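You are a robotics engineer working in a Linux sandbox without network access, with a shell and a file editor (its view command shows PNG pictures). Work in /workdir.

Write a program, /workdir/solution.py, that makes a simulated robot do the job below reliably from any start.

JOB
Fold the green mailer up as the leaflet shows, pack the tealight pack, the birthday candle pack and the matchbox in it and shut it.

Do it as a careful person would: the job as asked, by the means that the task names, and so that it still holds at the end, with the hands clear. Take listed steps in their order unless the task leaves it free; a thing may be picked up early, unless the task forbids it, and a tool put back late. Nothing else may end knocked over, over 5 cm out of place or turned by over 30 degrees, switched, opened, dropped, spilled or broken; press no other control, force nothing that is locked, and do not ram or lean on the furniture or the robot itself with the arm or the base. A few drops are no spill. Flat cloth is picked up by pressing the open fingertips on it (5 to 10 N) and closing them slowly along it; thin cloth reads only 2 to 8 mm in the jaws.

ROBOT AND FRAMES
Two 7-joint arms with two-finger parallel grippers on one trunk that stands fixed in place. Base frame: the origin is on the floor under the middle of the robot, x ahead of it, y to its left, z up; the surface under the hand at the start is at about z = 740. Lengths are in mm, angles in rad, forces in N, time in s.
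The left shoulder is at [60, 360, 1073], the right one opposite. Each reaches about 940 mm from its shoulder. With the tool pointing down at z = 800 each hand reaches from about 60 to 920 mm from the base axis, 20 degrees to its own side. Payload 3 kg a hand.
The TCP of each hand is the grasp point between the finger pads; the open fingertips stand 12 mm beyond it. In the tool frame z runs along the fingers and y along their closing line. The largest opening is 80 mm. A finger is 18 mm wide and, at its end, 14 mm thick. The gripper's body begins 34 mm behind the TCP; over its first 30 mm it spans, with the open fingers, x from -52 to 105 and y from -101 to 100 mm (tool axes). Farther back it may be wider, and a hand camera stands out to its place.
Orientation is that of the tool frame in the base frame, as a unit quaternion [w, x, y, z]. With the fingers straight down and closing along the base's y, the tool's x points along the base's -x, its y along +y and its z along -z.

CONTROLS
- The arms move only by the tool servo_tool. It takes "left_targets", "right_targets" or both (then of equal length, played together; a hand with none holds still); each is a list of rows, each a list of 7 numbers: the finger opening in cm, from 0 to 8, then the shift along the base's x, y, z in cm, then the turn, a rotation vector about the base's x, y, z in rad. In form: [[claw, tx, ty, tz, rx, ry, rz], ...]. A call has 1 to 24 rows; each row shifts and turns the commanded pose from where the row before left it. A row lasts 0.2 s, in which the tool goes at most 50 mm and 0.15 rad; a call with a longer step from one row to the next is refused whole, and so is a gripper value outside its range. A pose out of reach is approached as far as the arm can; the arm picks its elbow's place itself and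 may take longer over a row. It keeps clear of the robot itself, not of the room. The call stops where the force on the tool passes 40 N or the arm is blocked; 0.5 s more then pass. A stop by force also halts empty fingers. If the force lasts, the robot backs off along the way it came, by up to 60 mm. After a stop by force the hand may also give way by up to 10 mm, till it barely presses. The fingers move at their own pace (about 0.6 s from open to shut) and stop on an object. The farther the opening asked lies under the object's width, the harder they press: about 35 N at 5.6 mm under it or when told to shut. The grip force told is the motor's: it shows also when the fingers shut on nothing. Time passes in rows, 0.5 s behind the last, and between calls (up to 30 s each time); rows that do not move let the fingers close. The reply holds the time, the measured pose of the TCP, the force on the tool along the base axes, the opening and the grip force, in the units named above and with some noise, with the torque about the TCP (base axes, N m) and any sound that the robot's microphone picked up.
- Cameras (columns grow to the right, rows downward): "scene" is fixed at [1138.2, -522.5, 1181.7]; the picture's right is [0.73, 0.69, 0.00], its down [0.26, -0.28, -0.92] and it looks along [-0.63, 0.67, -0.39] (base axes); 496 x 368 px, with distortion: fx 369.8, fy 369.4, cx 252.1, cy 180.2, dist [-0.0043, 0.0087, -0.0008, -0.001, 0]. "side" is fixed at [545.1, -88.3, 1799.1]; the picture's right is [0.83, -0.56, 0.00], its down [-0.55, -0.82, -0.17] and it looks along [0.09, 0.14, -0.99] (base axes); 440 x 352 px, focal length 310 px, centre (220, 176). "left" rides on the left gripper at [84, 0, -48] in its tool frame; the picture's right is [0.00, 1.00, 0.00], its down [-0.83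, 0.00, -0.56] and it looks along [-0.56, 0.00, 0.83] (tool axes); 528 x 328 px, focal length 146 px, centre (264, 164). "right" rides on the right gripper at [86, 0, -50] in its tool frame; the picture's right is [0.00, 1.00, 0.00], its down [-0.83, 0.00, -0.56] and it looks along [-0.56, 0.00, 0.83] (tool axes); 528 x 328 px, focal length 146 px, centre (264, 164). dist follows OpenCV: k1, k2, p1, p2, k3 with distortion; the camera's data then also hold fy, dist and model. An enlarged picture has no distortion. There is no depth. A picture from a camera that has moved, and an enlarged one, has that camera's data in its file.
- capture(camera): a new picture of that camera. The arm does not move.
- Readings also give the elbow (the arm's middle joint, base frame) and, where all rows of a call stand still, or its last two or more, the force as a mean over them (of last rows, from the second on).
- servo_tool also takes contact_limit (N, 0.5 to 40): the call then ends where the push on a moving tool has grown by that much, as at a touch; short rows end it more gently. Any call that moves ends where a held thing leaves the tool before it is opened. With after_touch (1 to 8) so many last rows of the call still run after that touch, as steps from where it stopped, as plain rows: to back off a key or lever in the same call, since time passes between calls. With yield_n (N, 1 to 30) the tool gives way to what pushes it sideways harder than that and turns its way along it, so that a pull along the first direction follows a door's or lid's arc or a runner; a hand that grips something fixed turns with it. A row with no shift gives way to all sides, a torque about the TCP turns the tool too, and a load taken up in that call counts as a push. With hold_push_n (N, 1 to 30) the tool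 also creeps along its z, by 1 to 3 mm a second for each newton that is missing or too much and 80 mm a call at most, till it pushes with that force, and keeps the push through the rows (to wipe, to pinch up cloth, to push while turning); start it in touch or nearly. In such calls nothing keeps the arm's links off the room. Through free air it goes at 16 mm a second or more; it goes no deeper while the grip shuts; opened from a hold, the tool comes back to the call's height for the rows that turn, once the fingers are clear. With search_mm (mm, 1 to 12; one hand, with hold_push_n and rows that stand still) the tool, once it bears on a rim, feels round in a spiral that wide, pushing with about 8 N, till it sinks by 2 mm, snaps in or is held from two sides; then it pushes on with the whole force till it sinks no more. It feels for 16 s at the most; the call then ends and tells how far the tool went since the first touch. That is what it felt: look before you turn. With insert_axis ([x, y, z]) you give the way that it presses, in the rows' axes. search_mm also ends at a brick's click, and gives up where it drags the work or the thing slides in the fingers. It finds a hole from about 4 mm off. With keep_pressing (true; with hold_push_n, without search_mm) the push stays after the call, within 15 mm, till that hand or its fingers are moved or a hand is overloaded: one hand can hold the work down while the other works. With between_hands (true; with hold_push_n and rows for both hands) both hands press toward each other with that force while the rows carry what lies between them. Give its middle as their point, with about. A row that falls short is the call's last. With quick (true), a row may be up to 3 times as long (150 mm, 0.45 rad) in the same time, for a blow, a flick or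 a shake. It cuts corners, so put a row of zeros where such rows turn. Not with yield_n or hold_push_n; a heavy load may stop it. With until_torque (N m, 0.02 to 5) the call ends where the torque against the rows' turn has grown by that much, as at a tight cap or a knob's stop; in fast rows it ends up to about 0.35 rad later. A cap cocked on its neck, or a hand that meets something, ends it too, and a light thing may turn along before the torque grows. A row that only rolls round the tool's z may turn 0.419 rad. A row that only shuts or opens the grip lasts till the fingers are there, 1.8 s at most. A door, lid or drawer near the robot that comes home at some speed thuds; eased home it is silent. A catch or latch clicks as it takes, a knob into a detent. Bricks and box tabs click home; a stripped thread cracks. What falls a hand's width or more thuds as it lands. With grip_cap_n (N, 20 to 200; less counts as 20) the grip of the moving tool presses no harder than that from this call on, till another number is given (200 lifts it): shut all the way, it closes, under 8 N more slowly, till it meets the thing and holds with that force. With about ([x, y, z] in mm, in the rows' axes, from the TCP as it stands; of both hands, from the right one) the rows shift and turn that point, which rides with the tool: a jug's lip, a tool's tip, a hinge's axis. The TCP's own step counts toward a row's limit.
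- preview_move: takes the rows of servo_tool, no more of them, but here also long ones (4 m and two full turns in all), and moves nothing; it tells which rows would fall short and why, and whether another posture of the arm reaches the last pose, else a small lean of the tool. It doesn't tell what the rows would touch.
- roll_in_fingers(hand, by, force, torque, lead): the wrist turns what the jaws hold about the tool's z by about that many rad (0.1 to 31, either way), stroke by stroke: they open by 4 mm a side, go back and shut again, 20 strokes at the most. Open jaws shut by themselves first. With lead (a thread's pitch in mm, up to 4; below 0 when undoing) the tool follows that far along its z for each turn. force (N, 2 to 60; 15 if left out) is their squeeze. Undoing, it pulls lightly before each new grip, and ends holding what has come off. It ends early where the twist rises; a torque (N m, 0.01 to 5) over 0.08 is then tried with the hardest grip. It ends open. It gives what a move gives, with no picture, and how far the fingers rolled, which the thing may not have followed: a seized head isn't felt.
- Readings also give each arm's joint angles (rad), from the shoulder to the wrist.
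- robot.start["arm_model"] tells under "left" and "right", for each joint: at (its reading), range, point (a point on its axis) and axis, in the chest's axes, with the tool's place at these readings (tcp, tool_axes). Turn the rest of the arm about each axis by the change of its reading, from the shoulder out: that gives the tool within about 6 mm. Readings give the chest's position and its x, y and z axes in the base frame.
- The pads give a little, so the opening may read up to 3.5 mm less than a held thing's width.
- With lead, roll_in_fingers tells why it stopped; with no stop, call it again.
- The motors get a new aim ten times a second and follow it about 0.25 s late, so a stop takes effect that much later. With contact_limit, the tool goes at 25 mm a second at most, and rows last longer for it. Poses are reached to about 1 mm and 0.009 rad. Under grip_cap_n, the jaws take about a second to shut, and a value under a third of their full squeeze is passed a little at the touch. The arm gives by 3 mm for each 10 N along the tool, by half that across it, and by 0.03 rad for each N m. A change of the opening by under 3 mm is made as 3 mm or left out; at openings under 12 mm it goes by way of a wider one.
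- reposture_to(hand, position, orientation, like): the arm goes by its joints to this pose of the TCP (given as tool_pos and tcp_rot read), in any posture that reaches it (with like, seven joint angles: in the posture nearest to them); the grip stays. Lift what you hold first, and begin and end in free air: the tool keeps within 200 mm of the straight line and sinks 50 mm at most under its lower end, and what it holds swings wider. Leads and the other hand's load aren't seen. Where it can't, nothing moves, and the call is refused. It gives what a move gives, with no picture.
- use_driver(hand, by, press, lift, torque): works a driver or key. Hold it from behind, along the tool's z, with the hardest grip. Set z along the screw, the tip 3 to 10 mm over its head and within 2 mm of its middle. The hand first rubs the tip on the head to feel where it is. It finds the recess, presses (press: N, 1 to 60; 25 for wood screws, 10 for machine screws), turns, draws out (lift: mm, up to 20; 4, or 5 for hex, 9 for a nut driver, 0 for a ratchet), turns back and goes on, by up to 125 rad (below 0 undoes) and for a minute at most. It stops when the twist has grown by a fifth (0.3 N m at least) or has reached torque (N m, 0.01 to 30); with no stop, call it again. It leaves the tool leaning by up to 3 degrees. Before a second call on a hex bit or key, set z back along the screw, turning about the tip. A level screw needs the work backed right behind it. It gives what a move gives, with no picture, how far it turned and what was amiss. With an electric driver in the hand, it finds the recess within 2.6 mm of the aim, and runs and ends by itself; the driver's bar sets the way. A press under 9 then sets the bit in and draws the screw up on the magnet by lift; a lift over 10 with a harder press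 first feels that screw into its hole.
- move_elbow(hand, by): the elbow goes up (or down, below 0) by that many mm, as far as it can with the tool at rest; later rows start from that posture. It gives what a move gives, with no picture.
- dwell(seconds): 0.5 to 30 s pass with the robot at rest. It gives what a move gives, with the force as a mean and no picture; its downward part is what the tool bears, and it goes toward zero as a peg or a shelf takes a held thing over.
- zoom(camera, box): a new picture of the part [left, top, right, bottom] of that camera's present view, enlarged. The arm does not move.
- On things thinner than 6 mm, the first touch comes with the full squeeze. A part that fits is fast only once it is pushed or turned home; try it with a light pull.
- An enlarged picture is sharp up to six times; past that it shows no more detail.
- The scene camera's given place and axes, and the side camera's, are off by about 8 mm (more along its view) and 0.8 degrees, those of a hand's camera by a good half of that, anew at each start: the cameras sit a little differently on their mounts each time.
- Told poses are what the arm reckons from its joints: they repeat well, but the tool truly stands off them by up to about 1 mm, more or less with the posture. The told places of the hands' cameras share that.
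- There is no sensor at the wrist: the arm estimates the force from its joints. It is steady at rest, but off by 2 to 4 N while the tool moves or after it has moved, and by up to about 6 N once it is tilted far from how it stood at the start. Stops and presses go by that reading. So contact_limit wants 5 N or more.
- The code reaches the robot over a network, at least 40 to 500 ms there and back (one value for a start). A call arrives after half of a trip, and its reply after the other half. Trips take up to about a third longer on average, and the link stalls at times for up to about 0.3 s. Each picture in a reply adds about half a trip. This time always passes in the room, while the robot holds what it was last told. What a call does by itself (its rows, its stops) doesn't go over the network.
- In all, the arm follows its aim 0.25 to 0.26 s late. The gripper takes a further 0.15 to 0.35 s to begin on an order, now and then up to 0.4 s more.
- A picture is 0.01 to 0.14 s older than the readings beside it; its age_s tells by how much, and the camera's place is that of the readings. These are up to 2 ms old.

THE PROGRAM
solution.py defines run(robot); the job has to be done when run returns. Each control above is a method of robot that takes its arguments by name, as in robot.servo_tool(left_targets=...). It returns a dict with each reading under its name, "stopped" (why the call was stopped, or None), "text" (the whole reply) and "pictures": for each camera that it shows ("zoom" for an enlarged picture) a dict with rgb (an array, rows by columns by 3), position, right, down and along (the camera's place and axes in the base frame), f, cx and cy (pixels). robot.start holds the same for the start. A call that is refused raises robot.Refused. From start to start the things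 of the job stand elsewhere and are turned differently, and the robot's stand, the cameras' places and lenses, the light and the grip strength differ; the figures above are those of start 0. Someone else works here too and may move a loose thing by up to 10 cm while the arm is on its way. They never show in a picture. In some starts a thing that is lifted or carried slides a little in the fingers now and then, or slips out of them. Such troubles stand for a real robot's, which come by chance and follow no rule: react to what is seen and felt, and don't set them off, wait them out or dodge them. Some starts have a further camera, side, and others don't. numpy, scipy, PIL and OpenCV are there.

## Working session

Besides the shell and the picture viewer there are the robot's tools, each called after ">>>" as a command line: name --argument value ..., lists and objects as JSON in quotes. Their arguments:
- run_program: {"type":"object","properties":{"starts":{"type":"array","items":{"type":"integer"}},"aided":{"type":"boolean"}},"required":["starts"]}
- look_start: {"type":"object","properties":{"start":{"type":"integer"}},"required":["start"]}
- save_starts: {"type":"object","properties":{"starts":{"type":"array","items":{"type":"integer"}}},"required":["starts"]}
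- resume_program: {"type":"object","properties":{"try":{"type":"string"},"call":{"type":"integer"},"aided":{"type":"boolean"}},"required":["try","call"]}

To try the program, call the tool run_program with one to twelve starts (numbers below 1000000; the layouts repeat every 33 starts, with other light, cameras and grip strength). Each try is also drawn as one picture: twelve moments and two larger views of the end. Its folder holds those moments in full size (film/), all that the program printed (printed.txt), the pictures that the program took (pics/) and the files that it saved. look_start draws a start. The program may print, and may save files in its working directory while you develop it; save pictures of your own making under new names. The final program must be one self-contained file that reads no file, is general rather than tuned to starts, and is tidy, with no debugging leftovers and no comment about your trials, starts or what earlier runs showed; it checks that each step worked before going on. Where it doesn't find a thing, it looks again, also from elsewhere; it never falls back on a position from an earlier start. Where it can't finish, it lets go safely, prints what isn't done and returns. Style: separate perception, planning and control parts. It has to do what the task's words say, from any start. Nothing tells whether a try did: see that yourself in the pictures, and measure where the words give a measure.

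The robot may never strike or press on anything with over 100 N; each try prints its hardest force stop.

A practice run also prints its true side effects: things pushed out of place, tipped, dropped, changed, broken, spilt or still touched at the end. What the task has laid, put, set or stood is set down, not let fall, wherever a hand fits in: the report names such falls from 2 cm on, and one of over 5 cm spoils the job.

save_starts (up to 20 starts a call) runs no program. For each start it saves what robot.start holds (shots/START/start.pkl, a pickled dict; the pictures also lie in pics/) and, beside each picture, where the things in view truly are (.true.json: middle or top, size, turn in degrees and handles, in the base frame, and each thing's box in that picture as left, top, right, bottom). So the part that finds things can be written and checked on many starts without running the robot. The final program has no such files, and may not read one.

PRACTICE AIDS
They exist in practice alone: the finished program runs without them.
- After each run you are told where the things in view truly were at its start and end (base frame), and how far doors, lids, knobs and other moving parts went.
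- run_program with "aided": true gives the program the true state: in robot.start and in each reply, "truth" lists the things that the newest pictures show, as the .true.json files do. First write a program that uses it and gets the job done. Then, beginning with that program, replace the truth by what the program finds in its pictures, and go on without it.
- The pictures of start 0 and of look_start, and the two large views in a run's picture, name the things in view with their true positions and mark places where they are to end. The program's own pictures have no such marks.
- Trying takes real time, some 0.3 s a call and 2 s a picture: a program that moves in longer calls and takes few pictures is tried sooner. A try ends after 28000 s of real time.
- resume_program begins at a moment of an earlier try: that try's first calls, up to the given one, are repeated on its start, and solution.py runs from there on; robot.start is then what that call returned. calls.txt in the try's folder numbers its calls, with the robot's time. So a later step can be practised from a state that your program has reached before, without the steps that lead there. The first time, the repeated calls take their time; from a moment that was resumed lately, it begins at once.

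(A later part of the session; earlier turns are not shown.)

```bash
cd /workdir && cat src/f_control.py src/g_job.py; cat dev/aid.py | head -150
```

```text
# ------------------------------------------------------------------ control

ROWS_PER_CALL = 24
ROW_TURN = 0.14


class Control:
    """Turns paths of poses into the robot's calls and keeps track of the hands' aims."""

    def __init__(self, robot):
        self.robot = robot
        self.readings = robot.start
        self.aim = {hand: self.measured(hand) for hand in HANDS}
        self.grip, self.caps = FIRM, dict.fromkeys(HANDS, FIRM)
        self.clicks = 0

    def measured(self, hand):
        w, x, y, z = self.readings[hand + "_tcp_rot"]
        return Pose(np.array(self.readings[hand + "_tool_pos"], float),
                    Rotation.from_quat([x, y, z, w]).as_matrix(), float(self.readings[hand + "_width"]))

    def joints(self):
        return {hand: np.array(self.readings[hand + "_joint angles"], float) for hand in HANDS}

    def force(self, hand):
        return np.array(self.readings[hand + "_ft_force"], float)

    def call(self, name, **arguments):
        try:
            reply = getattr(self.robot, name)(**arguments)
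        except self.robot.Refused as refusal:
            raise Refusal(f"{name} was refused: {refusal}") from refusal
        if "left_tool_pos" in reply:
            self.readings = reply
        self.clicks += str(reply.get("heard")).count("click")
        return reply

    def resync(self, hands):
        for hand in hands:
            self.aim[hand] = self.measured(hand).opened(self.aim[hand].w)

    def follow(self, paths, step=45.0, rest=0, carrying=False, **options):
        """Plays paths of poses. Returns True where it ended early, at a touch that was asked for."""
        steps = subdivide({hand: [self.aim[hand]] + list(path) for hand, path in paths.items()}, step, ROW_TURN)
        steps = {hand: path + path[-1:] * rest for hand, path in steps.items()}
        interruptions, jolted = 0, False
        while any(steps.values()):
            stopped = self.servo({hand: self.rows(hand, path[:ROWS_PER_CALL]) for hand, path in steps.items()}, **options)
            if not stopped:
                steps = {hand: path[ROWS_PER_CALL:] for hand, path in steps.items()}
                continue
            if "as much as was asked" in stopped and not jolted:
                self.resync(paths)
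                return True
            aims = dict(self.aim)
            self.resync(HANDS)
            interruptions += 1
            if "passed its limit" in stopped and not jolted and "contact_limit" not in options:
                jolted, options = True, {**options, "contact_limit": 22.0}
            elif carrying or "left the tool" not in stopped or interruptions > 4:
                raise Failure("a move was stopped: " + stopped.partition("(the readings")[0])
            # Card that springs from between the fingers or against them is no harm: both hands take up their aims again.
            row = re.search(r"row (\d+)", stopped)
            done = int(row.group(1)) - 1 if row else 0
            remaining = {hand: steps[hand][done:] if hand in steps else [aims[hand]] for hand in HANDS}
            steps = subdivide({hand: [self.aim[hand]] + path for hand, path in remaining.items()}, step, ROW_TURN)
        for hand in paths:
            if self.measured(hand).steps_to(self.aim[hand], 16, 0.1) > 1:
                self.resync([hand])
                raise Failure(f"the {hand} hand fell short of its aim")
        return False

    def press(self, hand, w, newtons, rest):
        """Presses along the tool with a steady force, with the jaws at the opening w."""
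        stopped = self.servo({hand: [[w / 10, 0, 0, 0, 0, 0, 0]] * (rest + 1)}, hold_push_n=newtons, keep_pressing=True)
        self.aim[hand] = self.measured(hand).opened(w)
        if stopped and "left the tool" not in stopped:
            raise Failure("a press was stopped: " + stopped)

    def servo(self, rows, **options):
        if any(self.caps[hand] != self.grip for hand in rows):
            options["grip_cap_n"] = self.grip
            self.caps.update(dict.fromkeys(rows, self.grip))
        return self.call("servo_tool", **{hand + "_targets": r for hand, r in rows.items()}, **options)["stopped"]

    def rows(self, hand, poses):
        rows = []
        for pose in poses:
            vector = Rotation.from_matrix(pose.R @ self.aim[hand].R.T).as_rotvec()
            rows.append([float(v) for v in (pose.w / 10, *(pose.p - self.aim[hand].p) / 10, *vector)])
            self.aim[hand] = pose
        return rows

    def let_go(self):
        """Opens the jaws, draws each low hand back along its fingers and lifts it to cruising height."""
        self.resync(HANDS)
        for hand in HANDS:
            pose = self.measured(hand)
            if lowest_point(pose) > TABLE_Z + CRUISE - 20:
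                continue
            opened = pose.moved(UP * 2).opened(min(max(pose.w + 8, 30), 80))
            back = opened.backed(45).moved(UP * 10)
            high = back.moved(UP * max(0.0, TABLE_Z + CRUISE - lowest_point(back)))
            for goal, options in ((opened, {"rest": 4}), (back, {"step": 12}), (high, {"step": 25})):
                try:
                    self.follow({hand: [goal]}, **options)
                except Failure as failure:
                    print(f"While letting go: {failure}.")

    def dwell(self, seconds):
        self.call("dwell", seconds=seconds)

    def go_by_joints(self, hand, pose, q):
        x, y, z, w = Rotation.from_matrix(pose.R).as_quat()
        reply = self.call("reposture_to", hand=hand, position=pose.p.tolist(),
                          orientation=[float(v) for v in (w, x, y, z)], like=q.tolist())
        self.resync([hand])
        if reply["stopped"]:
            raise Failure("a change of posture was stopped: " + reply["stopped"])

    def picture(self, camera, box=None):
        if box is None:
            return self.call("capture", camera=camera)["pictures"][camera]
        return self.call("zoom", camera=camera, box=[int(v) for v in box])["pictures"]["zoom"]


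class Eyes:
    """Takes pictures, and keeps what is known of each camera: its error and the table's hue in it."""

    def __init__(self, control, arms):
        self.control, self.arms = control, arms
        self.first = {camera: View(camera, picture) for camera, picture in control.readings["pictures"].items()}
        self.first_poses = {hand: control.measured(hand) for hand in HANDS}
        self.errors, self.tints = {}, {}

    def bodies(self):
        joints = self.control.joints()
        return np.vstack([self.arms[hand].body(joints[hand], self.control.measured(hand)) for hand in HANDS])

    def adjusted(self, view):
        view = view.corrected(camera_error(self.errors, view.camera))
        view.tint = self.tints.get(view.camera, view.tint)
        return view

    def take(self, camera, box=None):
        return self.adjusted(View(camera, self.control.picture(camera, box)).behind(self.bodies()))

    def framing(self, camera, points):
        """The part of a camera's present view that shows the points, or None where it shows too few of them."""
        view = copy.copy(self.first[camera])
        if camera in HANDS:
            then, now = self.first_poses[camera], self.control.measured(camera)
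            R = now.R @ then.R.T
            view.position, view.axes = now.p + R @ (view.position - then.p), view.axes @ R.T
        pixels = view.project(points)
        shown = pixels[sample(view.behind(self.bodies()).free, pixels[None])[0] > 0.5]
        if len(shown) < 0.2 * len(points):
            return None
        part = np.clip((np.ptp(shown, axis=0) / view.size).max() * 1.1, 1 / 6, 1)
        size = np.round(view.size * part)
        corner = np.clip(np.round((shown.min(0) + shown.max(0) - size) / 2), 0, view.size - size)
        return [*corner, *(corner + size)]

    def look(self, points, margin, cameras=None):
        """Enlarged views of some points and a margin round them."""
        points = np.vstack([points[::1 + len(points) // 60] + d for d in np.vstack([np.eye(3), -np.eye(3)[:2]]) * margin])
        boxes = {camera: self.framing(camera, points) for camera in cameras or self.first}
        return [self.take(camera, box) for camera, box in boxes.items() if box]

    def look_round(self, cameras=None):
        return [self.take(camera) for camera in cameras or self.first]

    def learn_tints(self, views, blank):
        for camera in self.first:
            tint = table_tint([view for view in views if view.camera == camera], blank)
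            if tint is not None:
                self.tints[camera] = tint
        for view in views:
            view.tint = self.tints.get(view.camera, view.tint)


# ------------------------------------------------------------------ the job

BEARINGS = ((0, 15), (-100, 0), (100, 0))
SEARCH_SPOTS = ((650, 0), (600, -350), (600, 350), (450, -550), (450, 550))
ATTEMPTS, ROUTES_TRIED, MOST_STEPS = 6, 4, 80


class Job:
    def __init__(self, robot):
        self.arms = {hand: Arm(robot.start, hand) for hand in HANDS}
        self.control = Control(robot)
        self.planner = Planner(self.arms)
        self.eyes = Eyes(self.control, self.arms)
        self.world, self.false_alarm = None, False

    def run(self):
        self.survey()
        attempts = collections.Counter()
        for _ in range(MOST_STEPS):
            step = next_step(self.planner, self.world, self.control.joints())
            if step is None:
                return
            attempts[step.name] += 1
            if attempts[step.name] > ATTEMPTS * (2 if "x" in step.result else 1):
                raise Failure("could not " + step.name)
            self.perform(step)
        raise Failure("the job takes too many steps")

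    # -- looking

    def travel(self, route):
        """Follows a route as far as the robot takes it, and tells whether that was to its end."""
        for hand, q in route:
            try:
                self.control.go_by_joints(hand, self.arms[hand].pose(q), q)
            except Refusal:
                self.planner.refused[hand].append(q)
                return False
        return True

    def vantages(self, targets, bearings=BEARINGS):
        """Brings a hand's camera over the targets, in turn from several sides; yields that hand each time."""
        for target, (bearing, tilt), hand in itertools.product(targets, bearings, HANDS):
            route = self.planner.vantage(hand, target, bearing, tilt, self.control.joints())
            if route is not None and self.travel(route):
                yield hand

    def rough_blank(self):
        views = []
        for _ in itertools.chain([None], self.vantages(SEARCH_SPOTS, BEARINGS[:1])):
            views += self.eyes.look_round()
            self.eyes.learn_tints(views, None)
            score, blank = find_blank(views)
            if score > SURE_BLANK:
                return {**dict.fromkeys(FOLDS, 0.0), **blank}, views
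        raise Failure("the mailer is not to be seen")

    def survey(self):
        """Finds all things, and calibrates the cameras on the flat blank."""
        blank, wide = self.rough_blank()
        card = apply(frame_of(blank), mailer_points(blank))
        close = self.eyes.look(card, 30)
        for hand in self.vantages([apply(frame_of(blank), (0, 70, 0))]):
            wide += self.eyes.look_round([hand])
            close += self.eyes.look(card, 30, [hand])
        self.travel(self.planner.route(self.control.joints(), {hand: self.planner.parks[hand][0] for hand in HANDS}) or [])
        fixed_cameras = [camera for camera in self.eyes.first if camera not in HANDS]
        wide += self.eyes.look_round(fixed_cameras)
        close += self.eyes.look(card, 30, fixed_cameras)
        self.eyes.learn_tints(wide + close, blank)
        found = calibrate(close, blank)
        if found.agreement < SURE_FIT:
            raise Failure("the pictures of the mailer do not agree")
        self.eyes.errors = found.state
        blank, wide = {name: found.state[name] for name in blank}, [self.eyes.adjusted(view) for view in wide]
        self.world = World(blank, {}, {}, find_table(wide, blank), np.zeros((0, 3)))
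        for pack in PACKS:
            self.locate_pack(pack, wide)
        outlines = [apply(frame_of(state), at_height(footprint(pack.size), 0))[:, :2] for pack, state in self.world.packs.items()]
        self.world = self.world._replace(fixed=np.vstack([find_leaflet(wide), find_cloth(wide, self.world.table, outlines)]))

    def locate_mailer(self, changes):
        """Reads the mailer's state, which should have undergone these changes; looks from elsewhere till it is sure."""
        before, expected = self.world.mailer, self.world.changed(changes).mailer
        card = np.vstack([apply(frame_of(state), mailer_points(state)) for state in (before, expected)])
        views = self.eyes.look(card, 30)
        best = read_mailer(views, before, expected)
        if not is_sure(best):
            for hand in itertools.islice(self.vantages([frame_of(expected)[:3, 3]]), 4):
                views += self.eyes.look(card, 110, [hand, "scene"])
                best = read_mailer(views, before, expected, wide=True)
                if is_sure(best):
                    break
        if best.agreement < FAIR_FIT:
            raise Failure("the mailer's state is not to be made out")
        self.world = self.world.changed(best.state)

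    def locate_pack(self, pack, views=None):
        """Finds a pack on the table or in the box; looks from elsewhere till it is seen."""
        mailer = self.world.mailer
        last = [frame_of(state)[:3, 3] for state in (mailer, self.world.packs.get(pack)) if state]
        views = views or self.eyes.look_round()
        for hand in itertools.chain([None], self.vantages(last + list(SEARCH_SPOTS), BEARINGS[:2])):
            views = views + (self.eyes.look_round([hand]) if hand else [])
            score, state = max((find_pack(pack, past_mailer(views, mailer, area[-1] + pack.size[2]), *area)
                                for area in self.world.pack_areas(pack)), key=lambda found: found[0])
            if score > SURE_PACK:
                views = past_mailer(self.eyes.look(pack_points(pack, state), 25) + views, mailer, state["z"] + pack.size[2])
                self.world = self.world.with_pack(pack, fit_pack(pack, views, state).state)
                return
        raise Failure(f"the {pack.name} is not to be seen")

    def watch_packs(self):
        """Locates anew each pack on the table that shows up somewhere else than it was."""
        views = self.eyes.look_round() if self.world.packs else []
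        for pack, state in self.world.packs.items():
            if has_moved(pack, past_mailer(views, self.world.mailer, pack.size[2]), state):
                self.locate_pack(pack)

    # -- acting

    def perform(self, step):
        """Does a step and looks at what came of it."""
        world = self.world
        for _ in range(ROUTES_TRIED):
            plan = self.planner.choose(step.scripts(world), world.frame, world.without(step.pack).room(), self.control.joints())
< truncated 27 characters >f.travel(plan.route):
                break
        else:
            print(f"The arms find no way to {step.name} from here.")
            return
        player, alarm = Player(self.control, self.eyes, world, step, plan), False
        try:
            player.play(wary=not self.false_alarm)
        except Failure as failure:
            print(f"Trying to {step.name}: {failure}.")
            player.withdraw(failure)
            alarm = isinstance(failure, Misplaced)
        self.locate_mailer({} if alarm else step.result)
        if step.pack:
            self.locate_pack(step.pack)
        self.watch_packs()
        self.false_alarm = alarm and self.world.lies_as_in(world)


def is_sure(found):
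    return found.agreement > SURE_FIT and max(found.spread["x"], found.spread["y"]) < 1.5


class Player:
    """Plays a plan, with a look wherever a move's cue asks for one."""

    def __init__(self, control, eyes, world, step, plan):
        self.control, self.eyes, self.world, self.step, self.plan = control, eyes, world, step, plan
        self.hand = plan.hands["work"]
        self.correction = np.eye(4)
        self.trail, self.load, self.taken_at, self.wary = [], None, 0, True

    def follow(self, paths, **options):
        frame = self.correction @ self.world.frame
        paths = {self.plan.hands[role]: [pose.under(frame) for pose in path] for role, path in paths.items() if path}
        self.trail.append({hand: [self.control.aim[hand]] + path[:-1] for hand, path in paths.items()})
        return self.control.follow(paths, **options)

    def play(self, wary):
        script, self.wary = self.plan.script, wary
        self.control.grip = FIRM
        self.follow({role: path[:1] for role, path in script.paths.items()}, rest=2)
        self.trail, self.control.clicks = [], 0
        cues = {"aim": self.aim, "lifted": self.lifted, "check load": self.check_load}
        for move in script.moves:
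            if move.spare and self.control.clicks >= TABS:
                continue
            self.play_move(move)
            if move.cue:
                cues[move.cue]()
            elif move is script.moves[0] and not self.step.pack:
                self.check_mailer()
        self.follow({role: path[-1:] for role, path in script.paths.items()})

    def play_move(self, move):
        control = self.control
        control.grip = move.grip
        if move.push:
            control.press(self.hand, move.work[0].w, move.push, move.rest)
        elif self.follow({"work": move.work, "hold": move.hold}, step=move.step, rest=move.rest, carrying=bool(move.width),
                         **({"contact_limit": move.limit} if move.limit else {})):
            goal = move.work[-1].under(self.correction @ self.world.frame)
            if np.linalg.norm(goal.p - control.measured(self.hand).p) > 5:
                raise Failure("the hand met something")
        if move.width and not self.holds(move.width):
            raise Failure("the jaws do not hold what they should")
        if move.dwell:
            control.dwell(move.dwell)

    def holds(self, width):
        return -4.5 < self.control.measured(self.hand).w - width < 3.0

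    def check_mailer(self):
        """Makes sure that nobody has moved the mailer while the hands were on their way."""
        state = self.world.mailer
        views = self.eyes.look(apply(self.world.frame, mailer_points(state)), 60)
        _, seen = scan(MAILER, state, places_near(state, 100, 30, 10), views)
        if self.wary and not same_place(seen, state, 15, 7):
            raise Misplaced("the mailer has moved")

    def aim(self):
        """Corrects the next moves by where the pack is seen from close by."""
        pack, state = self.step.pack, self.world.packs[self.step.pack]
        views = past_mailer(self.eyes.look(pack_points(pack, state), 50), self.world.mailer, pack.size[2])
        seen = recheck_pack(pack, views, state)
        if seen is None and self.wary:
            raise Misplaced(f"the {pack.name} has moved")
        self.correction = frame_of(seen or state) @ np.linalg.inv(frame_of(state))

    def lifted(self):
        """Notes where the pack is in the jaws."""
        taking = self.trail[-1][self.hand][0]
        self.load = np.linalg.inv(rigid(taking.R, taking.p)) @ self.correction @ frame_of(self.world.packs[self.step.pack])
        self.correction, self.taken_at = np.eye(4), len(self.trail) - 1

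    def check_load(self):
        """Corrects the next moves by how far the pack has slid in the jaws."""
        self.check_mailer()
        pack, pose = self.step.pack, self.control.measured(self.hand)
        T = rigid(pose.R, pose.p) @ self.load
        state = {"x": T[0, 3], "y": T[1, 3], "z": T[2, 3] - TABLE_Z, "yaw": yaw_of(T)}
        views = past_mailer(self.eyes.look(pack_points(pack, state), 20), self.world.mailer, state["z"] + pack.size[2])
        found = fit_pack(pack, views, state, {"x": 6, "y": 6, "z": 3, "pitch": 6})
        if found.agreement > FAIR_FIT:
            along = heading(state["yaw"])
            self.correction = rigid(p=along * (along @ (T[:3, 3] - frame_of(found.state)[:3, 3])))

    def retrace(self, trail, **options):
        for paths in trail[::-1]:
            self.control.follow({hand: path[::-1] for hand, path in paths.items()}, step=20, **options)

    def withdraw(self, failure):
        """Takes the hands away after a failure; a pack that is still held goes back to where it lay."""
        try:
            if self.load is not None and self.holds(self.step.pack.size[1]):
                self.retrace(self.trail[self.taken_at:], carrying=True)
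            elif isinstance(failure, Misplaced):
                self.retrace(self.trail)
        except Failure as another:
            print(f"On the way back: {another}.")
        self.control.let_go()


def unfinished(world):
    if world is None:
        return ["fold the mailer", "pack it", "shut it"]
    steps = (front_steps() + back_steps("+")[1:] + side_steps("+", world.mailer) + side_steps("-", world.mailer)
             + [pack_step(pack) for pack in PACKS if pack not in world.packed] + lid_steps())
    return [step.name for step in steps if not step.done(world.mailer)]


def run(robot):
    job = Job(robot)
    try:
        job.run()
    except Failure as failure:
        job.control.let_go()
        print(f"Stopped: {failure}. Still to do: {', '.join(unfinished(job.world))}.")
    else:
        print("The mailer is folded, packed and shut.")
# ---- dev only
import pickle,time
np.set_printoptions(precision=1,suppress=True,linewidth=200)
TN={'back wall':'back','front wall':'front','left back ear':'back_ear-','right back ear':'back_ear+','left front ear':'front_ear-','right front ear':'front_ear+','left outer wall':'outer-','right outer wall':'outer+','left wall top':'top-','right wall top':'top+','left inner wall':'inner-','right inner wall':'inner+','lid':'lid','left lid wing':'wing-','right lid wing':'wing+','tuck flap':'tuck'}
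PIV={'back':(0,59),'front':(0,-59),'outer+':(88.3,0),'outer-':(-88.3,0)}
class D: T={};seen={};calls=0;log=[];job=None;peek=();resume=None
def ab(n): return n.replace('front_ear','fe').replace('back_ear','be').replace('outer','o').replace('inner','i').replace('top','t').replace('wing','w').replace('front','F').replace('back','B')
def short(n): return n.replace('slide the mailer to ','>').replace('the ','').replace('birthday ','').replace(' pack','').replace('stand ','').replace('turn ','').replace('fold ','').replace(' up','').replace(' in','').replace(' wall','').replace('_ear','E').replace(' side','')
def _take(r):
    for t in r.get('truth',[]) or []:
        n=t['name'].replace('green mailer ','');o=D.T.get(n)
        if o and 'centre' in o and 'centre' in t and n not in TN and n!='green mailer' and not(D.step and D.step.pack and D.step.pack.name==n) and np.linalg.norm(np.subtract(t['centre'],o['centre']))>3 and not(D.job and D.job.world and any(p.name==n for p in D.job.world.packed)): print('  MOVED %s #%d-%d'%(n,D.seen[n],D.calls),np.subtract(t['centre'],o['centre']))
        D.T[n]=t;D.seen[n]=D.calls
D.step=None
_call=Control.call
def call(s,name,**a):
    try: r=_call(s,name,**a)
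    except Refusal as e: print('  REFUSED #%d'%D.calls,str(e)[:90]);raise
    D.calls+=1;_take(r)
    if name not in('zoom','capture') and D.job and D.job.world: trace(s,name,a,r)
    if r.get('stopped') and 'as much as' not in r['stopped'] and 'left the tool' not in r['stopped']: print('  STOP #%d'%D.calls,r['stopped'][:100])
    if r.get('heard') and 'click' not in str(r['heard']): print('  heard #%d'%D.calls,str(r['heard'])[:80])
    return r
Control.call=call
def true_state(since):
    T={k:t for k,t in D.T.items() if D.seen[k]>=since}
    if 'green mailer' not in T: return {}
    m=T['green mailer'];A=[(0,0)];B=[m['centre'][:2]]
    for k,t in T.items():
        if TN.get(k) in PIV: A.append(PIV[TN[k]]);B.append(t['pivot'][:2])
    A,B=np.array(A,float),np.array(B,float)
    v=optimize.least_squares(lambda v:np.r_[(apply(on_table(*v),at_height(A,0))[:,:2]-B).ravel(),v[2]-m['yaw']],[*m['centre'][:2],m['yaw']]).x
    return dict(zip(('x','y','yaw'),v),**{TN[k]:t['now'] for k,t in T.items() if k in TN})
D.note=''
def trace(s,name,a,r):
    w=D.job.world;inv=np.linalg.inv(w.frame);t=true_state(D.calls);T={TN[k]:v['now'] for k,v in D.T.items() if k in TN and D.seen[k]==D.calls}
    o=['#%d'%D.calls,short(D.step.name) if D.step else '',name[:3],D.note or '']+['%s=%.0f'%(ab(n),T[n]) for n in FOLDS if abs(T.get(n,0))>1.5 and not(88.5<T[n]<91.5)]
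    if t: o.append('@%.1f,%.1f,%.1f,z%.0f'%(*apply(inv,(t['x'],t['y'],740))[:2],wrap(t['yaw']-w.mailer['yaw']),D.T['green mailer']['centre'][2]-741))
    for h in HANDS:
        p=apply(inv,s.measured(h).p)
        if p[2]<250: o.append('%s(%.0f,%.0f,%.1f)w%.1f f(%.0f,%.0f,%.0f)'%(h[0],*p,s.measured(h).w,*inv[:3,:3]@s.force(h)))
    o+=[str(r.get('heard') or '')[:40],(r.get('stopped') or '')[:60]]
    open('trace.txt','a').write(' '.join(filter(None,o))+'\n')
def slim(v):
    return dict(camera=v.camera,rgb=v.rgb.astype(np.uint8),position=v.position,axes=v.axes,f=v.f,centre=v.centre,tint=v.tint,free=v.free.astype(np.uint8))
def dump(kind,**k): pickle.dump(k,open('%s_%04d.pkl'%(kind,D.calls),'wb'))
_rm=read_mailer
def read_mailer(views,before,expected,wide=False):
    f=_rm(views,before,expected,wide);D.last=f;D.wide=wide
    dump('rm',views=[slim(v) for v in views],before=before,expected=expected,truth=true_state(D.since),wide=wide);return f
_lm=Job.locate_mailer
def locate_mailer(s,changes):
    D.since=D.calls+1;b=s.world.mailer;_lm(s,changes);m=s.world.mailer;t=true_state(D.since);f=D.last
    o='ok%.2f%s'%(f.agreement,'W' if D.wide else '')
    if t: o+=' e%.0f,%.0f,%.0f'%(m['x']-t['x'],m['y']-t['y'],wrap(m['yaw']-t['yaw']))
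    if 'x' in changes: o+=' at %d,%d,%d'%tuple(s.world.place)
    for n in FOLDS:
        if n in changes and abs(changes[n]-b[n])>8 or abs(m[n]-t.get(n,m[n]))>6 or abs(m[n]-b[n])>8: o+=' %s=%.0f'%(ab(n),m[n])+('/%.0f'%t[n] if n in t and abs(t[n]-m[n])>2 else '')
    D.line+=' '+o
Job.locate_mailer=locate_mailer
D.views=[]
_tk=Eyes.take
def take(s,camera,box=None):
    v=_tk(s,camera,box);D.views.append(slim(v));return v
Eyes.take=take
def wt(w): return tuple(w._replace(packs={p.name:v for p,v in w.packs.items()},packed={p.name:v for p,v in w.packed.items()}))
_lp=Job.locate_pack
def locate_pack(s,pack,views=None):
    D.views=[];w0=wt(s.world)
    try: _lp(s,pack,views)
    finally: dump('lp',views=D.views+[slim(v) for v in views or []],world=w0,pack=pack.name,truth=D.T.get(pack.name))
    w=s.world;t=D.T.get(pack.name)
    if pack in w.packed: D.line+=' IN %(x).0f,%(y).0f,%(z).0f,%(yaw).0f'%w.packed[pack]+(' true %s'%apply(np.linalg.inv(w.frame),t['centre']) if t else '')
    elif t: p=w.packs[pack];D.line+=' p%.0f,%.0f,%.0f'%(p['x']-t['centre'][0],p['y']-t['centre'][1],wrap(2*(p['yaw']-t['yaw']))/2)
Job.locate_pack=locate_pack
_pf=Job.perform
def perform(s,step):
    D.step=step;D.line='#%d %s'%(D.calls,short(step.name));dump('w',world=wt(s.world),errors=s.eyes.errors,tints=s.eyes.tints,now=s.control.joints())
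    try: _pf(s,step)
    finally:
        open('steps.txt','a').write(D.line+'\n')
        if D.loud or step.name==D.prev or 'W' in D.line: print(D.line)
        D.prev=step.name if 'x' not in step.result else None
    if D.stop and D.stop in step.name: raise SystemExit
Job.perform=perform
D.stop=None;D.loud=False;D.prev=None
_sv=Job.survey
def survey(s):
    D.line='survey';D.job=s
    if D.resume:
        d=pickle.loads(D.resume);P={p.name:p for p in PACKS};w=World(*d['world'])
        s.world=w._replace(packs={P[k]:v for k,v in w.packs.items()},packed={P[k]:v for k,v in w.packed.items()});s.eyes.errors=d['errors'];s.eyes.tints=d['tints'];return
    _sv(s);t=true_state(0);m=s.world.mailer
    open('steps.txt','a').write(D.line+'\n');print(len(s.eyes.first),'cams',*(['e%.1f,%.1f,%.1f'%(m['x']-t['x'],m['y']-t['y'],wrap(m['yaw']-t['yaw']))] if t else []))
Job.survey=survey
_ei=Eyes.__init__
def ei(s,control,arms):
    if D.resume:
        P={}
        for c in('scene','side','left','right'):
            try: P[c]=control.picture(c)
            except Failure: pass
        control.readings={**control.readings,'pictures':P}
    _ei(s,control,arms)
Eyes.__init__=ei
_pi=Player.__init__
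def pi(s,control,eyes,world,step,plan):
    _pi(s,control,eyes,world,step,plan);D.line+=' %s%.1f'%(s.hand[0],plan.score)
Player.__init__=pi
_pm=Player.play_move
def pm(s,move):
    D.note=move.note or move.cue;_pm(s,move);D.note=''
    if move.note and any(k in s.step.name for k in D.peek):
        since=D.calls+1;s.eyes.look(apply(s.world.frame,at_height(rectangle(-150,150,-120,150),50)),30,[c for c in s.eyes.first if c not in HANDS]);t=true_state(since);inv=np.linalg.inv(s.world.frame)
        print('  #%d'%D.calls,move.note,*['%s=%.1f'%(ab(n),t[n]) for n in FOLDS if abs(t.get(n,0))>.5 and (n in('lid','tuck') or not 87<t[n]<94)],t and apply(inv,(t['x'],t['y'],740))[:2],t and '%.0f'%wrap(t['yaw']-s.world.mailer['yaw']),*['%s%s'%(h[0],inv[:3,:3]@s.control.force(h)) for h in HANDS],'w',*[s.control.readings[h+'_width'] for h in HANDS])
Player.play_move=pm
for _n in('aim','check_load'):
    def _w(s,_f=getattr(Player,_n),_n=_n):
        D.views=[]
        try: _f(s)
        finally: dump(_n[0]*2,views=D.views,world=wt(s.world),pack=s.step.pack.name,truth=D.T.get(s.step.pack.name),pose=tuple(s.control.measured(s.hand)),load=s.load)
        p=frame_of(s.world.packs[s.step.pack])[:3,3];D.line+=' %s%s'%(_n[0],(apply(s.correction,p)-p)[:2].round())
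    setattr(Player,_n,_w)
_run=run
def run(robot):
    _take(robot.start)
    try: _run(robot)
    except SystemExit: pass
    except Exception:
        import traceback;print('CRASH',*[l.strip()[:130] for l in traceback.format_exc().split('\n') if l.strip()[:1] not in '~^'][-5:],sep='\n')
```

```bash
cd /workdir && cat src/a_geometry.py && sed -n 1,60p src/b_arm.py
```

```text
"""Folds the green mailer, packs the three small packs into it and shuts it.

Parts: geometry and models, perception, planning, control, and the job itself.
Lengths are in mm and angles in degrees, except for joint angles (rad).
The mailer frame has its origin on the table under the middle of the box's
base, x along its long side, y towards the lid and z up.
"""
import collections
import copy
import functools
import itertools
import math
import re
from collections import namedtuple

import cv2
import numpy as np
from scipy import ndimage, optimize, spatial
from scipy.spatial.transform import Rotation

HANDS = ("left", "right")
TABLE_Z = 740.0
UP = np.array([0.0, 0.0, 1.0])


class Failure(Exception):
    """A step that cannot be done or did not work."""


class Refusal(Failure):
    """A call that the robot does not take; nothing has moved."""


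class Misplaced(Failure):
    """A thing is not where the hand expects it, and has not been touched."""


# ----------------------------------------------------------------- geometry

def turn(axis, degrees):
    axis = np.eye(3)["xyz".index(axis)] if isinstance(axis, str) else unit(axis)
    return Rotation.from_rotvec(axis * math.radians(degrees)).as_matrix()


def unit(v):
    return np.asarray(v, float) / np.linalg.norm(v)


def heading(degrees):
    return np.array([math.cos(math.radians(degrees)), math.sin(math.radians(degrees)), 0.0])


def cos_sin(degrees):
    return math.cos(math.radians(degrees)), math.sin(math.radians(degrees))


def rigid(R=np.eye(3), p=(0, 0, 0)):
    T = np.eye(4)
    T[:3, :3], T[:3, 3] = R, p
    return T


def apply(T, points):
    return np.asarray(points, float) @ T[:3, :3].T + T[:3, 3]


def on_table(x, y, yaw):
    return rigid(turn("z", yaw), (x, y, TABLE_Z))


def yaw_of(T):
    return math.degrees(math.atan2(T[1, 0], T[0, 0]))


def wrap(degrees):
    return (degrees + 180.0) % 360.0 - 180.0


def ramp(x, *knots):
    """Piecewise linear function through the knots (x, value)."""
    return float(np.interp(x, *zip(*knots)))


def inside(polygon, points):
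    """Signed distance of points to a polygon in the plane, positive within."""
    outline = np.asarray(polygon, np.float32)
    return np.array([cv2.pointPolygonTest(outline, (float(x), float(y)), True)
                     for x, y in np.asarray(points)[:, :2]])


def along_outline(polygon, spacing):
    corners = np.asarray(polygon, float)
    parts = []
    for a, b in zip(corners, np.roll(corners, -1, 0)):
        n = max(1, round(np.linalg.norm(b - a) / spacing))
        parts.append(a + (b - a) * np.arange(n)[:, None] / n)
    return np.vstack(parts)


def within_outline(polygon, spacing, margin=0.0):
    low, high = np.min(polygon, 0), np.max(polygon, 0)
    axes = [np.linspace(a, b, 2 * max(1, round((b - a) / spacing)) + 1)[1::2] for a, b in zip(low, high)]
    grid = np.stack(np.meshgrid(*axes), -1).reshape(-1, 2)
    return grid[inside(polygon, grid) > margin]


def at_height(points, z):
    return np.c_[points, np.full(len(points), float(z))]


class Pose(namedtuple("Pose", "p R w")):
    """Place and axes of a tool, and the opening of its jaws."""

    def moved(self, shift):
        return Pose(self.p + np.asarray(shift, float), self.R, self.w)

    def backed(self, distance):
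        return self.moved(-distance * self.R[:, 2])

    def opened(self, w):
        return Pose(self.p, self.R, w)

    def under(self, T):
        return Pose(apply(T, self.p), T[:3, :3] @ self.R, self.w)

    def mirrored(self):
        flip = np.diag([-1.0, 1.0, 1.0])
        return Pose(flip @ self.p, flip @ self.R @ np.diag([1.0, -1.0, 1.0]), self.w)

    def on(self, side):
        return self if side == "+" else self.mirrored()

    def steps_to(self, other, shift, angle):
        """How many equal steps of at most that shift and angle (rad) lead to the other pose."""
        turned = Rotation.from_matrix(other.R @ self.R.T).magnitude()
        return max(1, math.ceil(max(np.linalg.norm(other.p - self.p) / shift, turned / angle) - 1e-6))

    def towards(self, other, part):
        vector = Rotation.from_matrix(other.R @ self.R.T).as_rotvec()
        R = Rotation.from_rotvec(vector * part).as_matrix() @ self.R
        return Pose(self.p + (other.p - self.p) * part, R, other.w)


def subdivide(paths, shift, angle):
    """Cuts paths of poses that are played together into short steps; the first poses are left out."""
    length = max(len(path) for path in paths.values())
    padded = {key: list(path) + [path[-1]] * (length - len(path)) for key, path in paths.items()}
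    steps = {key: [] for key in paths}
    for i in range(1, length):
        n = max(path[i - 1].steps_to(path[i], shift, angle) for path in padded.values())
        for key, path in padded.items():
            steps[key] += [path[i - 1].towards(path[i], (k + 1) / n) for k in range(n)]
    return steps


# ------------------------------------------------------- model of the mailer

CARD = 3.0
Panel = namedtuple("Panel", "parent hinge axis outline")


def rectangle(x0, x1, y0, y1):
    return [(x0, y0), (x1, y0), (x1, y1), (x0, y1)]


def mailer_panels():
    """The panels of the flat blank; the names of the side panels end in the sign of their x."""
    ear = [(85, 61.5), (137, 61.5), (139, 64), (139, 106), (115, 119.5), (85, 121)]
    wing = [(77, 126), (87, 128.5), (98, 134), (109, 143), (117.5, 152), (124.5, 163), (132, 177),
            (132, 211.5), (77, 232)]
    tuck = [(72, 238.6), (72, 277), (69, 287), (62, 294), (52, 297)]
    notch = [(-11, -123.4), (-8, -116), (0, -112.4), (8, -116), (11, -123.4)]
    panels = {
        "base": Panel(None, None, None, rectangle(-88.3, 88.3, -59, 59)),
        "front": Panel("base", (0, -59), (-1, 0), [(-85, -123.4)] + notch + [(85, -123.4), (85, -59), (-85, -59)]),
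        "back": Panel("base", (0, 59), (1, 0), rectangle(-85, 85, 59, 124)),
        "lid": Panel("back", (0, 124), (1, 0), rectangle(-77, 77, 124, 238.6)),
        "tuck": Panel("lid", (0, 238.6), (1, 0), tuck + [(-x, y) for x, y in tuck[::-1]]),
    }
    for side, g in (("+", 1), ("-", -1)):
        for name, parent, x, outline in (
                ("front_ear", "front", 85, [(x, -y) for x, y in ear]),
                ("back_ear", "back", 85, ear),
                ("outer", "base", 88.3, rectangle(88.3, 153.2, -60.5, 60.5)),
                ("top", "outer" + side, 153.2, rectangle(153.2, 160, -56, 56)),
                ("inner", "top" + side, 160, [(160, -56), (222, -53), (222, 53), (160, 56)]),
                ("wing", "lid", 77, wing)):
            panels[name + side] = Panel(parent, (g * x, 0), (0, -g), [(g * x, y) for x, y in outline])
    return panels


PANELS = mailer_panels()
PANEL_POINTS = {name: at_height(np.vstack([along_outline(p.outline, 12), within_outline(p.outline, 20)]), CARD / 2)
                for name, p in PANELS.items()}


def panel_frames(folds):
    """For each panel, the motion from the flat blank to its place with these fold angles."""
    frames = {"base": np.eye(4)}
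    for name, panel in PANELS.items():
        if panel.parent:
            c, s = cos_sin(folds.get(name, 0.0))
            ax, ay = panel.axis
            K = np.array([[0, 0, ay], [0, 0, -ax], [-ay, ax, 0]], float)
            R = np.eye(3) + s * K + (1 - c) * K @ K
            hinge = np.array([*panel.hinge, CARD / 2])
            frames[name] = frames[panel.parent] @ rigid(R, hinge - R @ hinge)
    return frames


def mailer_points(folds):
    return np.vstack([apply(T, PANEL_POINTS[name]) for name, T in panel_frames(folds).items()])


def side_folds(side):
    """The fold angles of a finished side."""
    return {name + side: 90.0 for name in ("outer", "top", "inner", "front_ear", "back_ear")}


def is_latched(folds, side):
    """An outer wall stays upright only while the inner wall's tabs hold it."""
    return folds["outer" + side] > 80


def latched_folds(folds):
    return {name: angle for side in "+-" if is_latched(folds, side) for name, angle in side_folds(side).items()}


def other_hand(hand):
    return HANDS[1 - HANDS.index(hand)]


def other_side(name):
    return name.translate(str.maketrans("+-", "-+"))


# ---------------------------------------------------------- model of an arm

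TIP, PALM, FINGER = 12.0, 34.0, 14.0
HAND_BALLS = np.array(
    [(0, y, z, r) for y in (-76, -38, 0, 38, 76) for z, r in ((-56, 27), (-80, 31))]
    + [(-34, 0, -52, 22), (-34, 0, -70, 22), (94, 0, -62, 22), (58, 0, -80, 22), (0, 0, -125, 48), (0, 0, -165, 48)], float)
FINGER_ROOM = [(0, y, -16, 20) for y in (-45, 0, 45)]


def hand_balls(pose):
    """Balls (x, y, z, radius) that cover a hand with its fingers."""
    fingers = [(0, side * (pose.w / 2 + y), z, r) for side in (1, -1) for y, z, r in ((7, 2, 11), (8, -12, 12), (15, -26, 15))]
    balls = np.vstack([HAND_BALLS, fingers])
    return np.c_[apply(rigid(pose.R, pose.p), balls[:, :3]), balls[:, 3]]


class Arm:
    """Kinematics of one arm, for many postures at once, and balls that cover it."""

    def __init__(self, start, hand):
        model = start["arm_model"][hand]
        chest = rigid(np.array(start["chest axes"], float).T, start["chest position"])
        self.rest = np.array(model["at"], float)
        self.low, self.high = np.array(model["range"], float).T
        self.point = apply(chest, model["point"])
        self.axis = np.array([unit(chest[:3, :3] @ a) for a in model["axis"]])
        axes = Rotation.from_matrix(np.array(model["tool_axes"], float).T).as_matrix()
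        self.tool = chest @ rigid(axes, model["tcp"])
        self.cross = np.array([np.cross(np.eye(3), a) for a in self.axis])
        self.sign = 1 if hand == "right" else -1
        balls = self.cover()
        self.link = np.array([b[0] for b in balls])
        self.centre = np.array([b[1] for b in balls])
        self.radius = np.array([b[2] for b in balls], float)

    def cover(self):
        shoulder, elbow, wrist = self.point[1], self.point[3], self.point[5]
        fore = self.axis[4] * np.sign(self.axis[4] @ (wrist - elbow))
        side, across = self.axis[5] * self.sign, np.cross(fore, self.axis[5])
        z = self.tool[:3, 2]
        flange = self.tool[:3, 3] - 207 * z
        balls = [(0, shoulder - UP * t, 85) for t in (0, 120, 240)]
        balls += [(2, shoulder + unit(self.point[2] - shoulder) * t, 70) for t in (100, 200, 280)]
        balls += [(3, elbow + self.axis[3] * t, 66) for t in (-55, 0, 55)]
        balls += [(4, wrist - fore * t + side * y, r) for t, y, r in (
            (330, 0, 60), (280, 0, 60), (230, 0, 60), (180, 25, 58), (135, 58, 50), (90, 85, 42), (55, 92, 40), (0, 55, 56))]
        balls += [(4, wrist + 20 * d + 100 * side, 35) for d in (fore, -fore, across, -across)]
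        balls += [(5, wrist + unit(flange - wrist) * t + side * y, 56) for t, y in ((0, 5), (0, -35), (44, -25))]
        balls += [(5, flange + z * t, 50) for t in (-38, 0)]
        fittings = [(-46, -46 * self.sign, -122, 32), (0, 60 * self.sign, -112, 18), (0, 90 * self.sign, -112, 18)]
        return balls + [(6, apply(self.tool, b[:3]), b[3]) for b in fittings + list(HAND_BALLS) + FINGER_ROOM]

    def links(self, q):
        d = (np.atleast_2d(q) - self.rest)[:, :, None, None]
        steps = np.zeros(d.shape[:2] + (4, 4))
        steps[..., :3, :3] = np.eye(3) + np.sin(d) * self.cross + (1 - np.cos(d)) * (self.cross @ self.cross)
        steps[..., :3, 3] = self.point - np.einsum("njab,jb->nja", steps[..., :3, :3], self.point)
        steps[..., 3, 3] = 1
        for j in range(1, 7):
            steps[:, j] = steps[:, j - 1] @ steps[:, j]
```

```bash
cd /workdir && cat dev/f.sh; dev/f.sh 098_start12 700 745 150; cat dev/off.py | head -60
```

```text
#!/bin/bash
# f.sh run from to [width]
awk -F'[# ]' -v a=$2 -v b=$3 '$2>=a && $2<=b' /workdir/runs/$1/trace.txt | grep -v "^[^ ]* [^@]* rep " | sed -E 's/ ser//; s/stopped in //; s/ (t[+-]=8[5-9]|i[+-]=9[0-4])//g; s/ fe[+-]=-[0-9]*//g' | cut -c1-${4:-170}
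#700 wing+ lid=-10 w-=85 @-0.1,-0.2,-0.1,z0 l(-15,91,226.3)w60.5 f(-5,-1,2) r(148,121,184.2)w0.0 f(-2,-1,0)
#701 wing+ lid=-10 w-=85 @-0.1,-0.2,-0.1,z1 l(-15,90,226.1)w2.9 f(-5,-1,2) r(147,122,184.2)w0.0 f(-2,-1,0)
#702 wing+ lid=-10 w-=85 @-0.1,-0.2,-0.1,z0 l(-15,91,226.1)w2.9 f(-5,-1,4) r(147,121,184.2)w0.0 f(-2,-1,0)
#703 wing+ lid=-10 w-=85 @-0.1,-0.2,-0.1,z0 l(-15,91,226.0)w2.9 f(-4,-0,5) r(116,113,145.9)w0.0 f(1,-2,-0)
#704 wing+ pushed lid=-12 w+=152 w-=85 @-0.0,-1.8,-0.1,z1 l(-15,91,225.8)w2.9 f(-5,1,2) r(46,39,156.6)w0.0 f(0,-2,-1)
#705 wing+ dwe pushed lid=-12 w+=152 w-=85 @-0.0,-1.8,-0.1,z1 l(-15,91,225.7)w2.9 f(-5,1,3) r(45,39,156.9)w0.0 f(-0,-2,-1)
#706 wing+ lid=-11 w-=85 @-0.1,-1.2,-0.1,z0 l(-15,91,225.8)w2.9 f(-4,-0,4) r(139,26,189.4)w0.0 f(-1,-1,-1)
#707 wing+ lid=-11 w-=85 @-0.1,-1.2,-0.1,z0 l(-15,90,226.3)w59.5 f(-3,-1,2) r(139,26,189.1)w0.0 f(-1,-1,-1)
#708 wing+ lid=-11 w-=85 @-0.2,-1.3,-0.1,z0 r(139,26,189.1)w0.0 f(-1,-1,-1)
#709 wing+ lid=-11 w-=85 @-0.1,-1.2,-0.1,z0
#716 tuck flap lid=-11 w-=85 @-0.4,-0.3,-0.3,z0
#717 tuck flap lid=-11 w-=85 @-0.4,-0.3,-0.3,z0
#722 tuck flap lid=-11 w-=85 @-0.4,-0.3,-0.3,z0 l(-0,91,226.0)w59.5 f(-4,-2,2)
#723 tuck flap lid=-11 w-=85 @-0.4,-0.3,-0.3,z1 l(-0,92,227.0)w2.9 f(-5,-1,2)
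#724 tuck flap turned lid=-16 tuck=115 w-=85 @0.0,-8.6,-0.1,z21 l(-0,92,163.5)w2.9 f(-3,0,6)
#725 tuck flap dwe turned lid=-16 tuck=115 w-=85 @-0.0,-9.0,-0.2,z20 l(-0,91,163.4)w2.9 f(-1,0,5)
#726 tuck flap lid=-13 tuck=69 w-=85 @-0.3,-12.3,0.8,z16 l(0,85,202.9)w2.9 f(-2,-1,1)
#727 tuck flap lid=-13 tuck=65 w-=85 @-0.3,-12.4,-0.3,z5 l(-0,84,203.4)w49.9 f(-2,-0,1)
#728 tuck flap lid=-11 tuck=54 w-=85 @0.1,-7.4,-0.3,z1 l(-0,54,237.3)w50.1 f(-0,-0,1)
#729 tuck flap lid=-11 tuck=54 w-=85 @0.2,-5.4,-0.3,z0
#735 shut lid lid=-11 tuck=54 w-=85 @-0.8,0.0,0.1,z0
#736 shut lid lid=-11 tuck=54 w-=85 @-0.8,0.0,0.1,z0 l(-0,94,243.3)w72.0 f(-2,-2,2)
#741 shut lid lid=-11 tuck=138 w-=85 @-0.7,1.3,0.1,z2 l(-1,77,159.7)w50.6 f(-4,-1,5)
#742 shut lid lid=-10 tuck=160 w-=85 @-1.3,0.8,-0.1,z1 l(0,67,147.8)w19.0 f(-3,-1,2)
#743 shut lid dwe lid=-10 tuck=157 w-=85 @-1.3,0.8,-0.1,z1 l(-0,67,147.8)w21.4 f(-3,-1,2)
#744 shut lid lid=29 tuck=143 w-=86 @-0.1,-6.3,0.3,z0 l(1,-2,130.7)w34.2 f(-4,-2,10)
#745 shut lid lid=48 tuck=131 w-=88 @-0.6,-10.3,-0.2,z0 l(1,-20,114.3)w44.8 f(-3,1,5)
# offline tools
import glob,pickle,json,time
for _f in sorted(glob.glob('/workdir/src/[a-g]_*.py')): exec(compile(open(_f).read(),_f,'exec'))
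np.set_printoptions(precision=1,suppress=True,linewidth=200)
rot=turn
_g=open('/workdir/dev/geo.py').read();exec(_g[:_g.index('# panel:')]);exec(_g[_g.index('def draw'):])
def start(s): return pickle.load(open(f'/workdir/shots/{s}/start.pkl','rb'))
def things(s):
    T={}
    for c in('scene','side'): T.update({t['name']:t for t in json.load(open(f'/workdir/shots/{s}/pics/000_{c}.true.json'))['things']})
    return T
def tframe(s):
    m=things(s)['green mailer'];return on_table(*m['centre'][:2],m['yaw'])
def HB(P):
    B=hand_boxes(max(P.w,0));S=np.diag([1.,-1,1])
    for k in('nose','plug'): c,A,h=B[k];B[k+'2']=(S@c,S@A@S,h)
    return place(B,P.R,P.p)
FINE={n:at_height(np.vstack([along_outline(p.outline,3),within_outline(p.outline,5)]),1.5) for n,p in PANELS.items()}
def cardgap(P,folds,skip=()):
    A=HB(P);best={}
    for n,T in panel_frames(folds).items():
        pts=apply(T,FINE[n])
        for k,b in A.items():
            if k in skip: continue
            d=sd(b,pts).min()-1.5
            if d<best.get(n,(1e9,))[0]: best[n]=(round(float(d),1),k)
    return sorted([(v[0],n,v[1]) for n,v in best.items()])[:3]
def check(script):
    S=script.paths;low=min(lowest(HB(P)) for path in S.values() for P in path)
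    hh=min(clear(HB(a),HB(b)) for a,b in list(zip(S['work'],S['hold']))[::2]) if 'hold' in S else None
    print('lowest',low,'hands',hh)
def survey(make,starts=range(20)):
    out=[];t=time.time()
    for s in starts:
        st=start(s);pl=Planner(st);now={h:np.array(st[h+'_joint angles']) for h in HANDS};sc=make()
        p=pl.choose(sc,tframe(s),now)
        out.append('%d:%s'%(s,'-' if p is None else '%d%s%.1f'%(sc.index(p.script),p.hands['work'][0],p.score)))
    print(' '.join(out),'%.1fs each'%((time.time()-t)/len(out)))
def explain(pl,p,frame):
    card=apply(frame,p.script.card_points());B={}
    for h,H in p.postures.items():
        a=pl.arms[h];b=a.balls(H);B[h]=b;L=(a.link>=2)&(a.link<6)
        print(h,'q0',H[0].round(1).tolist(),'free %.2f'%a.freedom(H).min(),'table %.0f'%((b[:,L,2]-a.radius[L]).min()-740),'own %.0f'%a.own_gap(b).min(),'card %.0f'%gap(b[:,L],a.radius[L],card,np.zeros(len(card))).min(),'speed %.2f'%np.abs(np.diff(H,axis=0)).max())
    if len(B)==2: print('apart %.0f'%pl.arms_gap(pl.arms['left'],B['left'],pl.arms['right'],B['right']).min(),'score %.2f'%p.score)
def show(make,s,frame=None):
    st=start(s);pl=Planner(st);now={h:np.array(st[h+'_joint angles']) for h in HANDS};frame=tframe(s) if frame is None else frame
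    p=pl.choose(make,frame,now)
    if p: explain(pl,p,frame)
    else: print('none')
def why(script,frame,s=0):
    pl=Planner(start(s));sk=script.sketch()
    paths=subdivide({r:[p.under(frame) for p in path] for r,path in sk.items()},60,.25)
    for role,path in paths.items():
        path=[sk[role][0].under(frame)]+path
        for h in HANDS:
            a=pl.arms[h];o=''
            for P in path[::2]:
                q=a.postures(P);o+='.' if not len(q) else str(int(np.clip(a.freedom(q).max()*10,0,9)))
            t=pl.tracks(h,path,apply(frame,script.card_points()))
            print(role,h[0],o,None if t is None else round(t[2][0],2))
```

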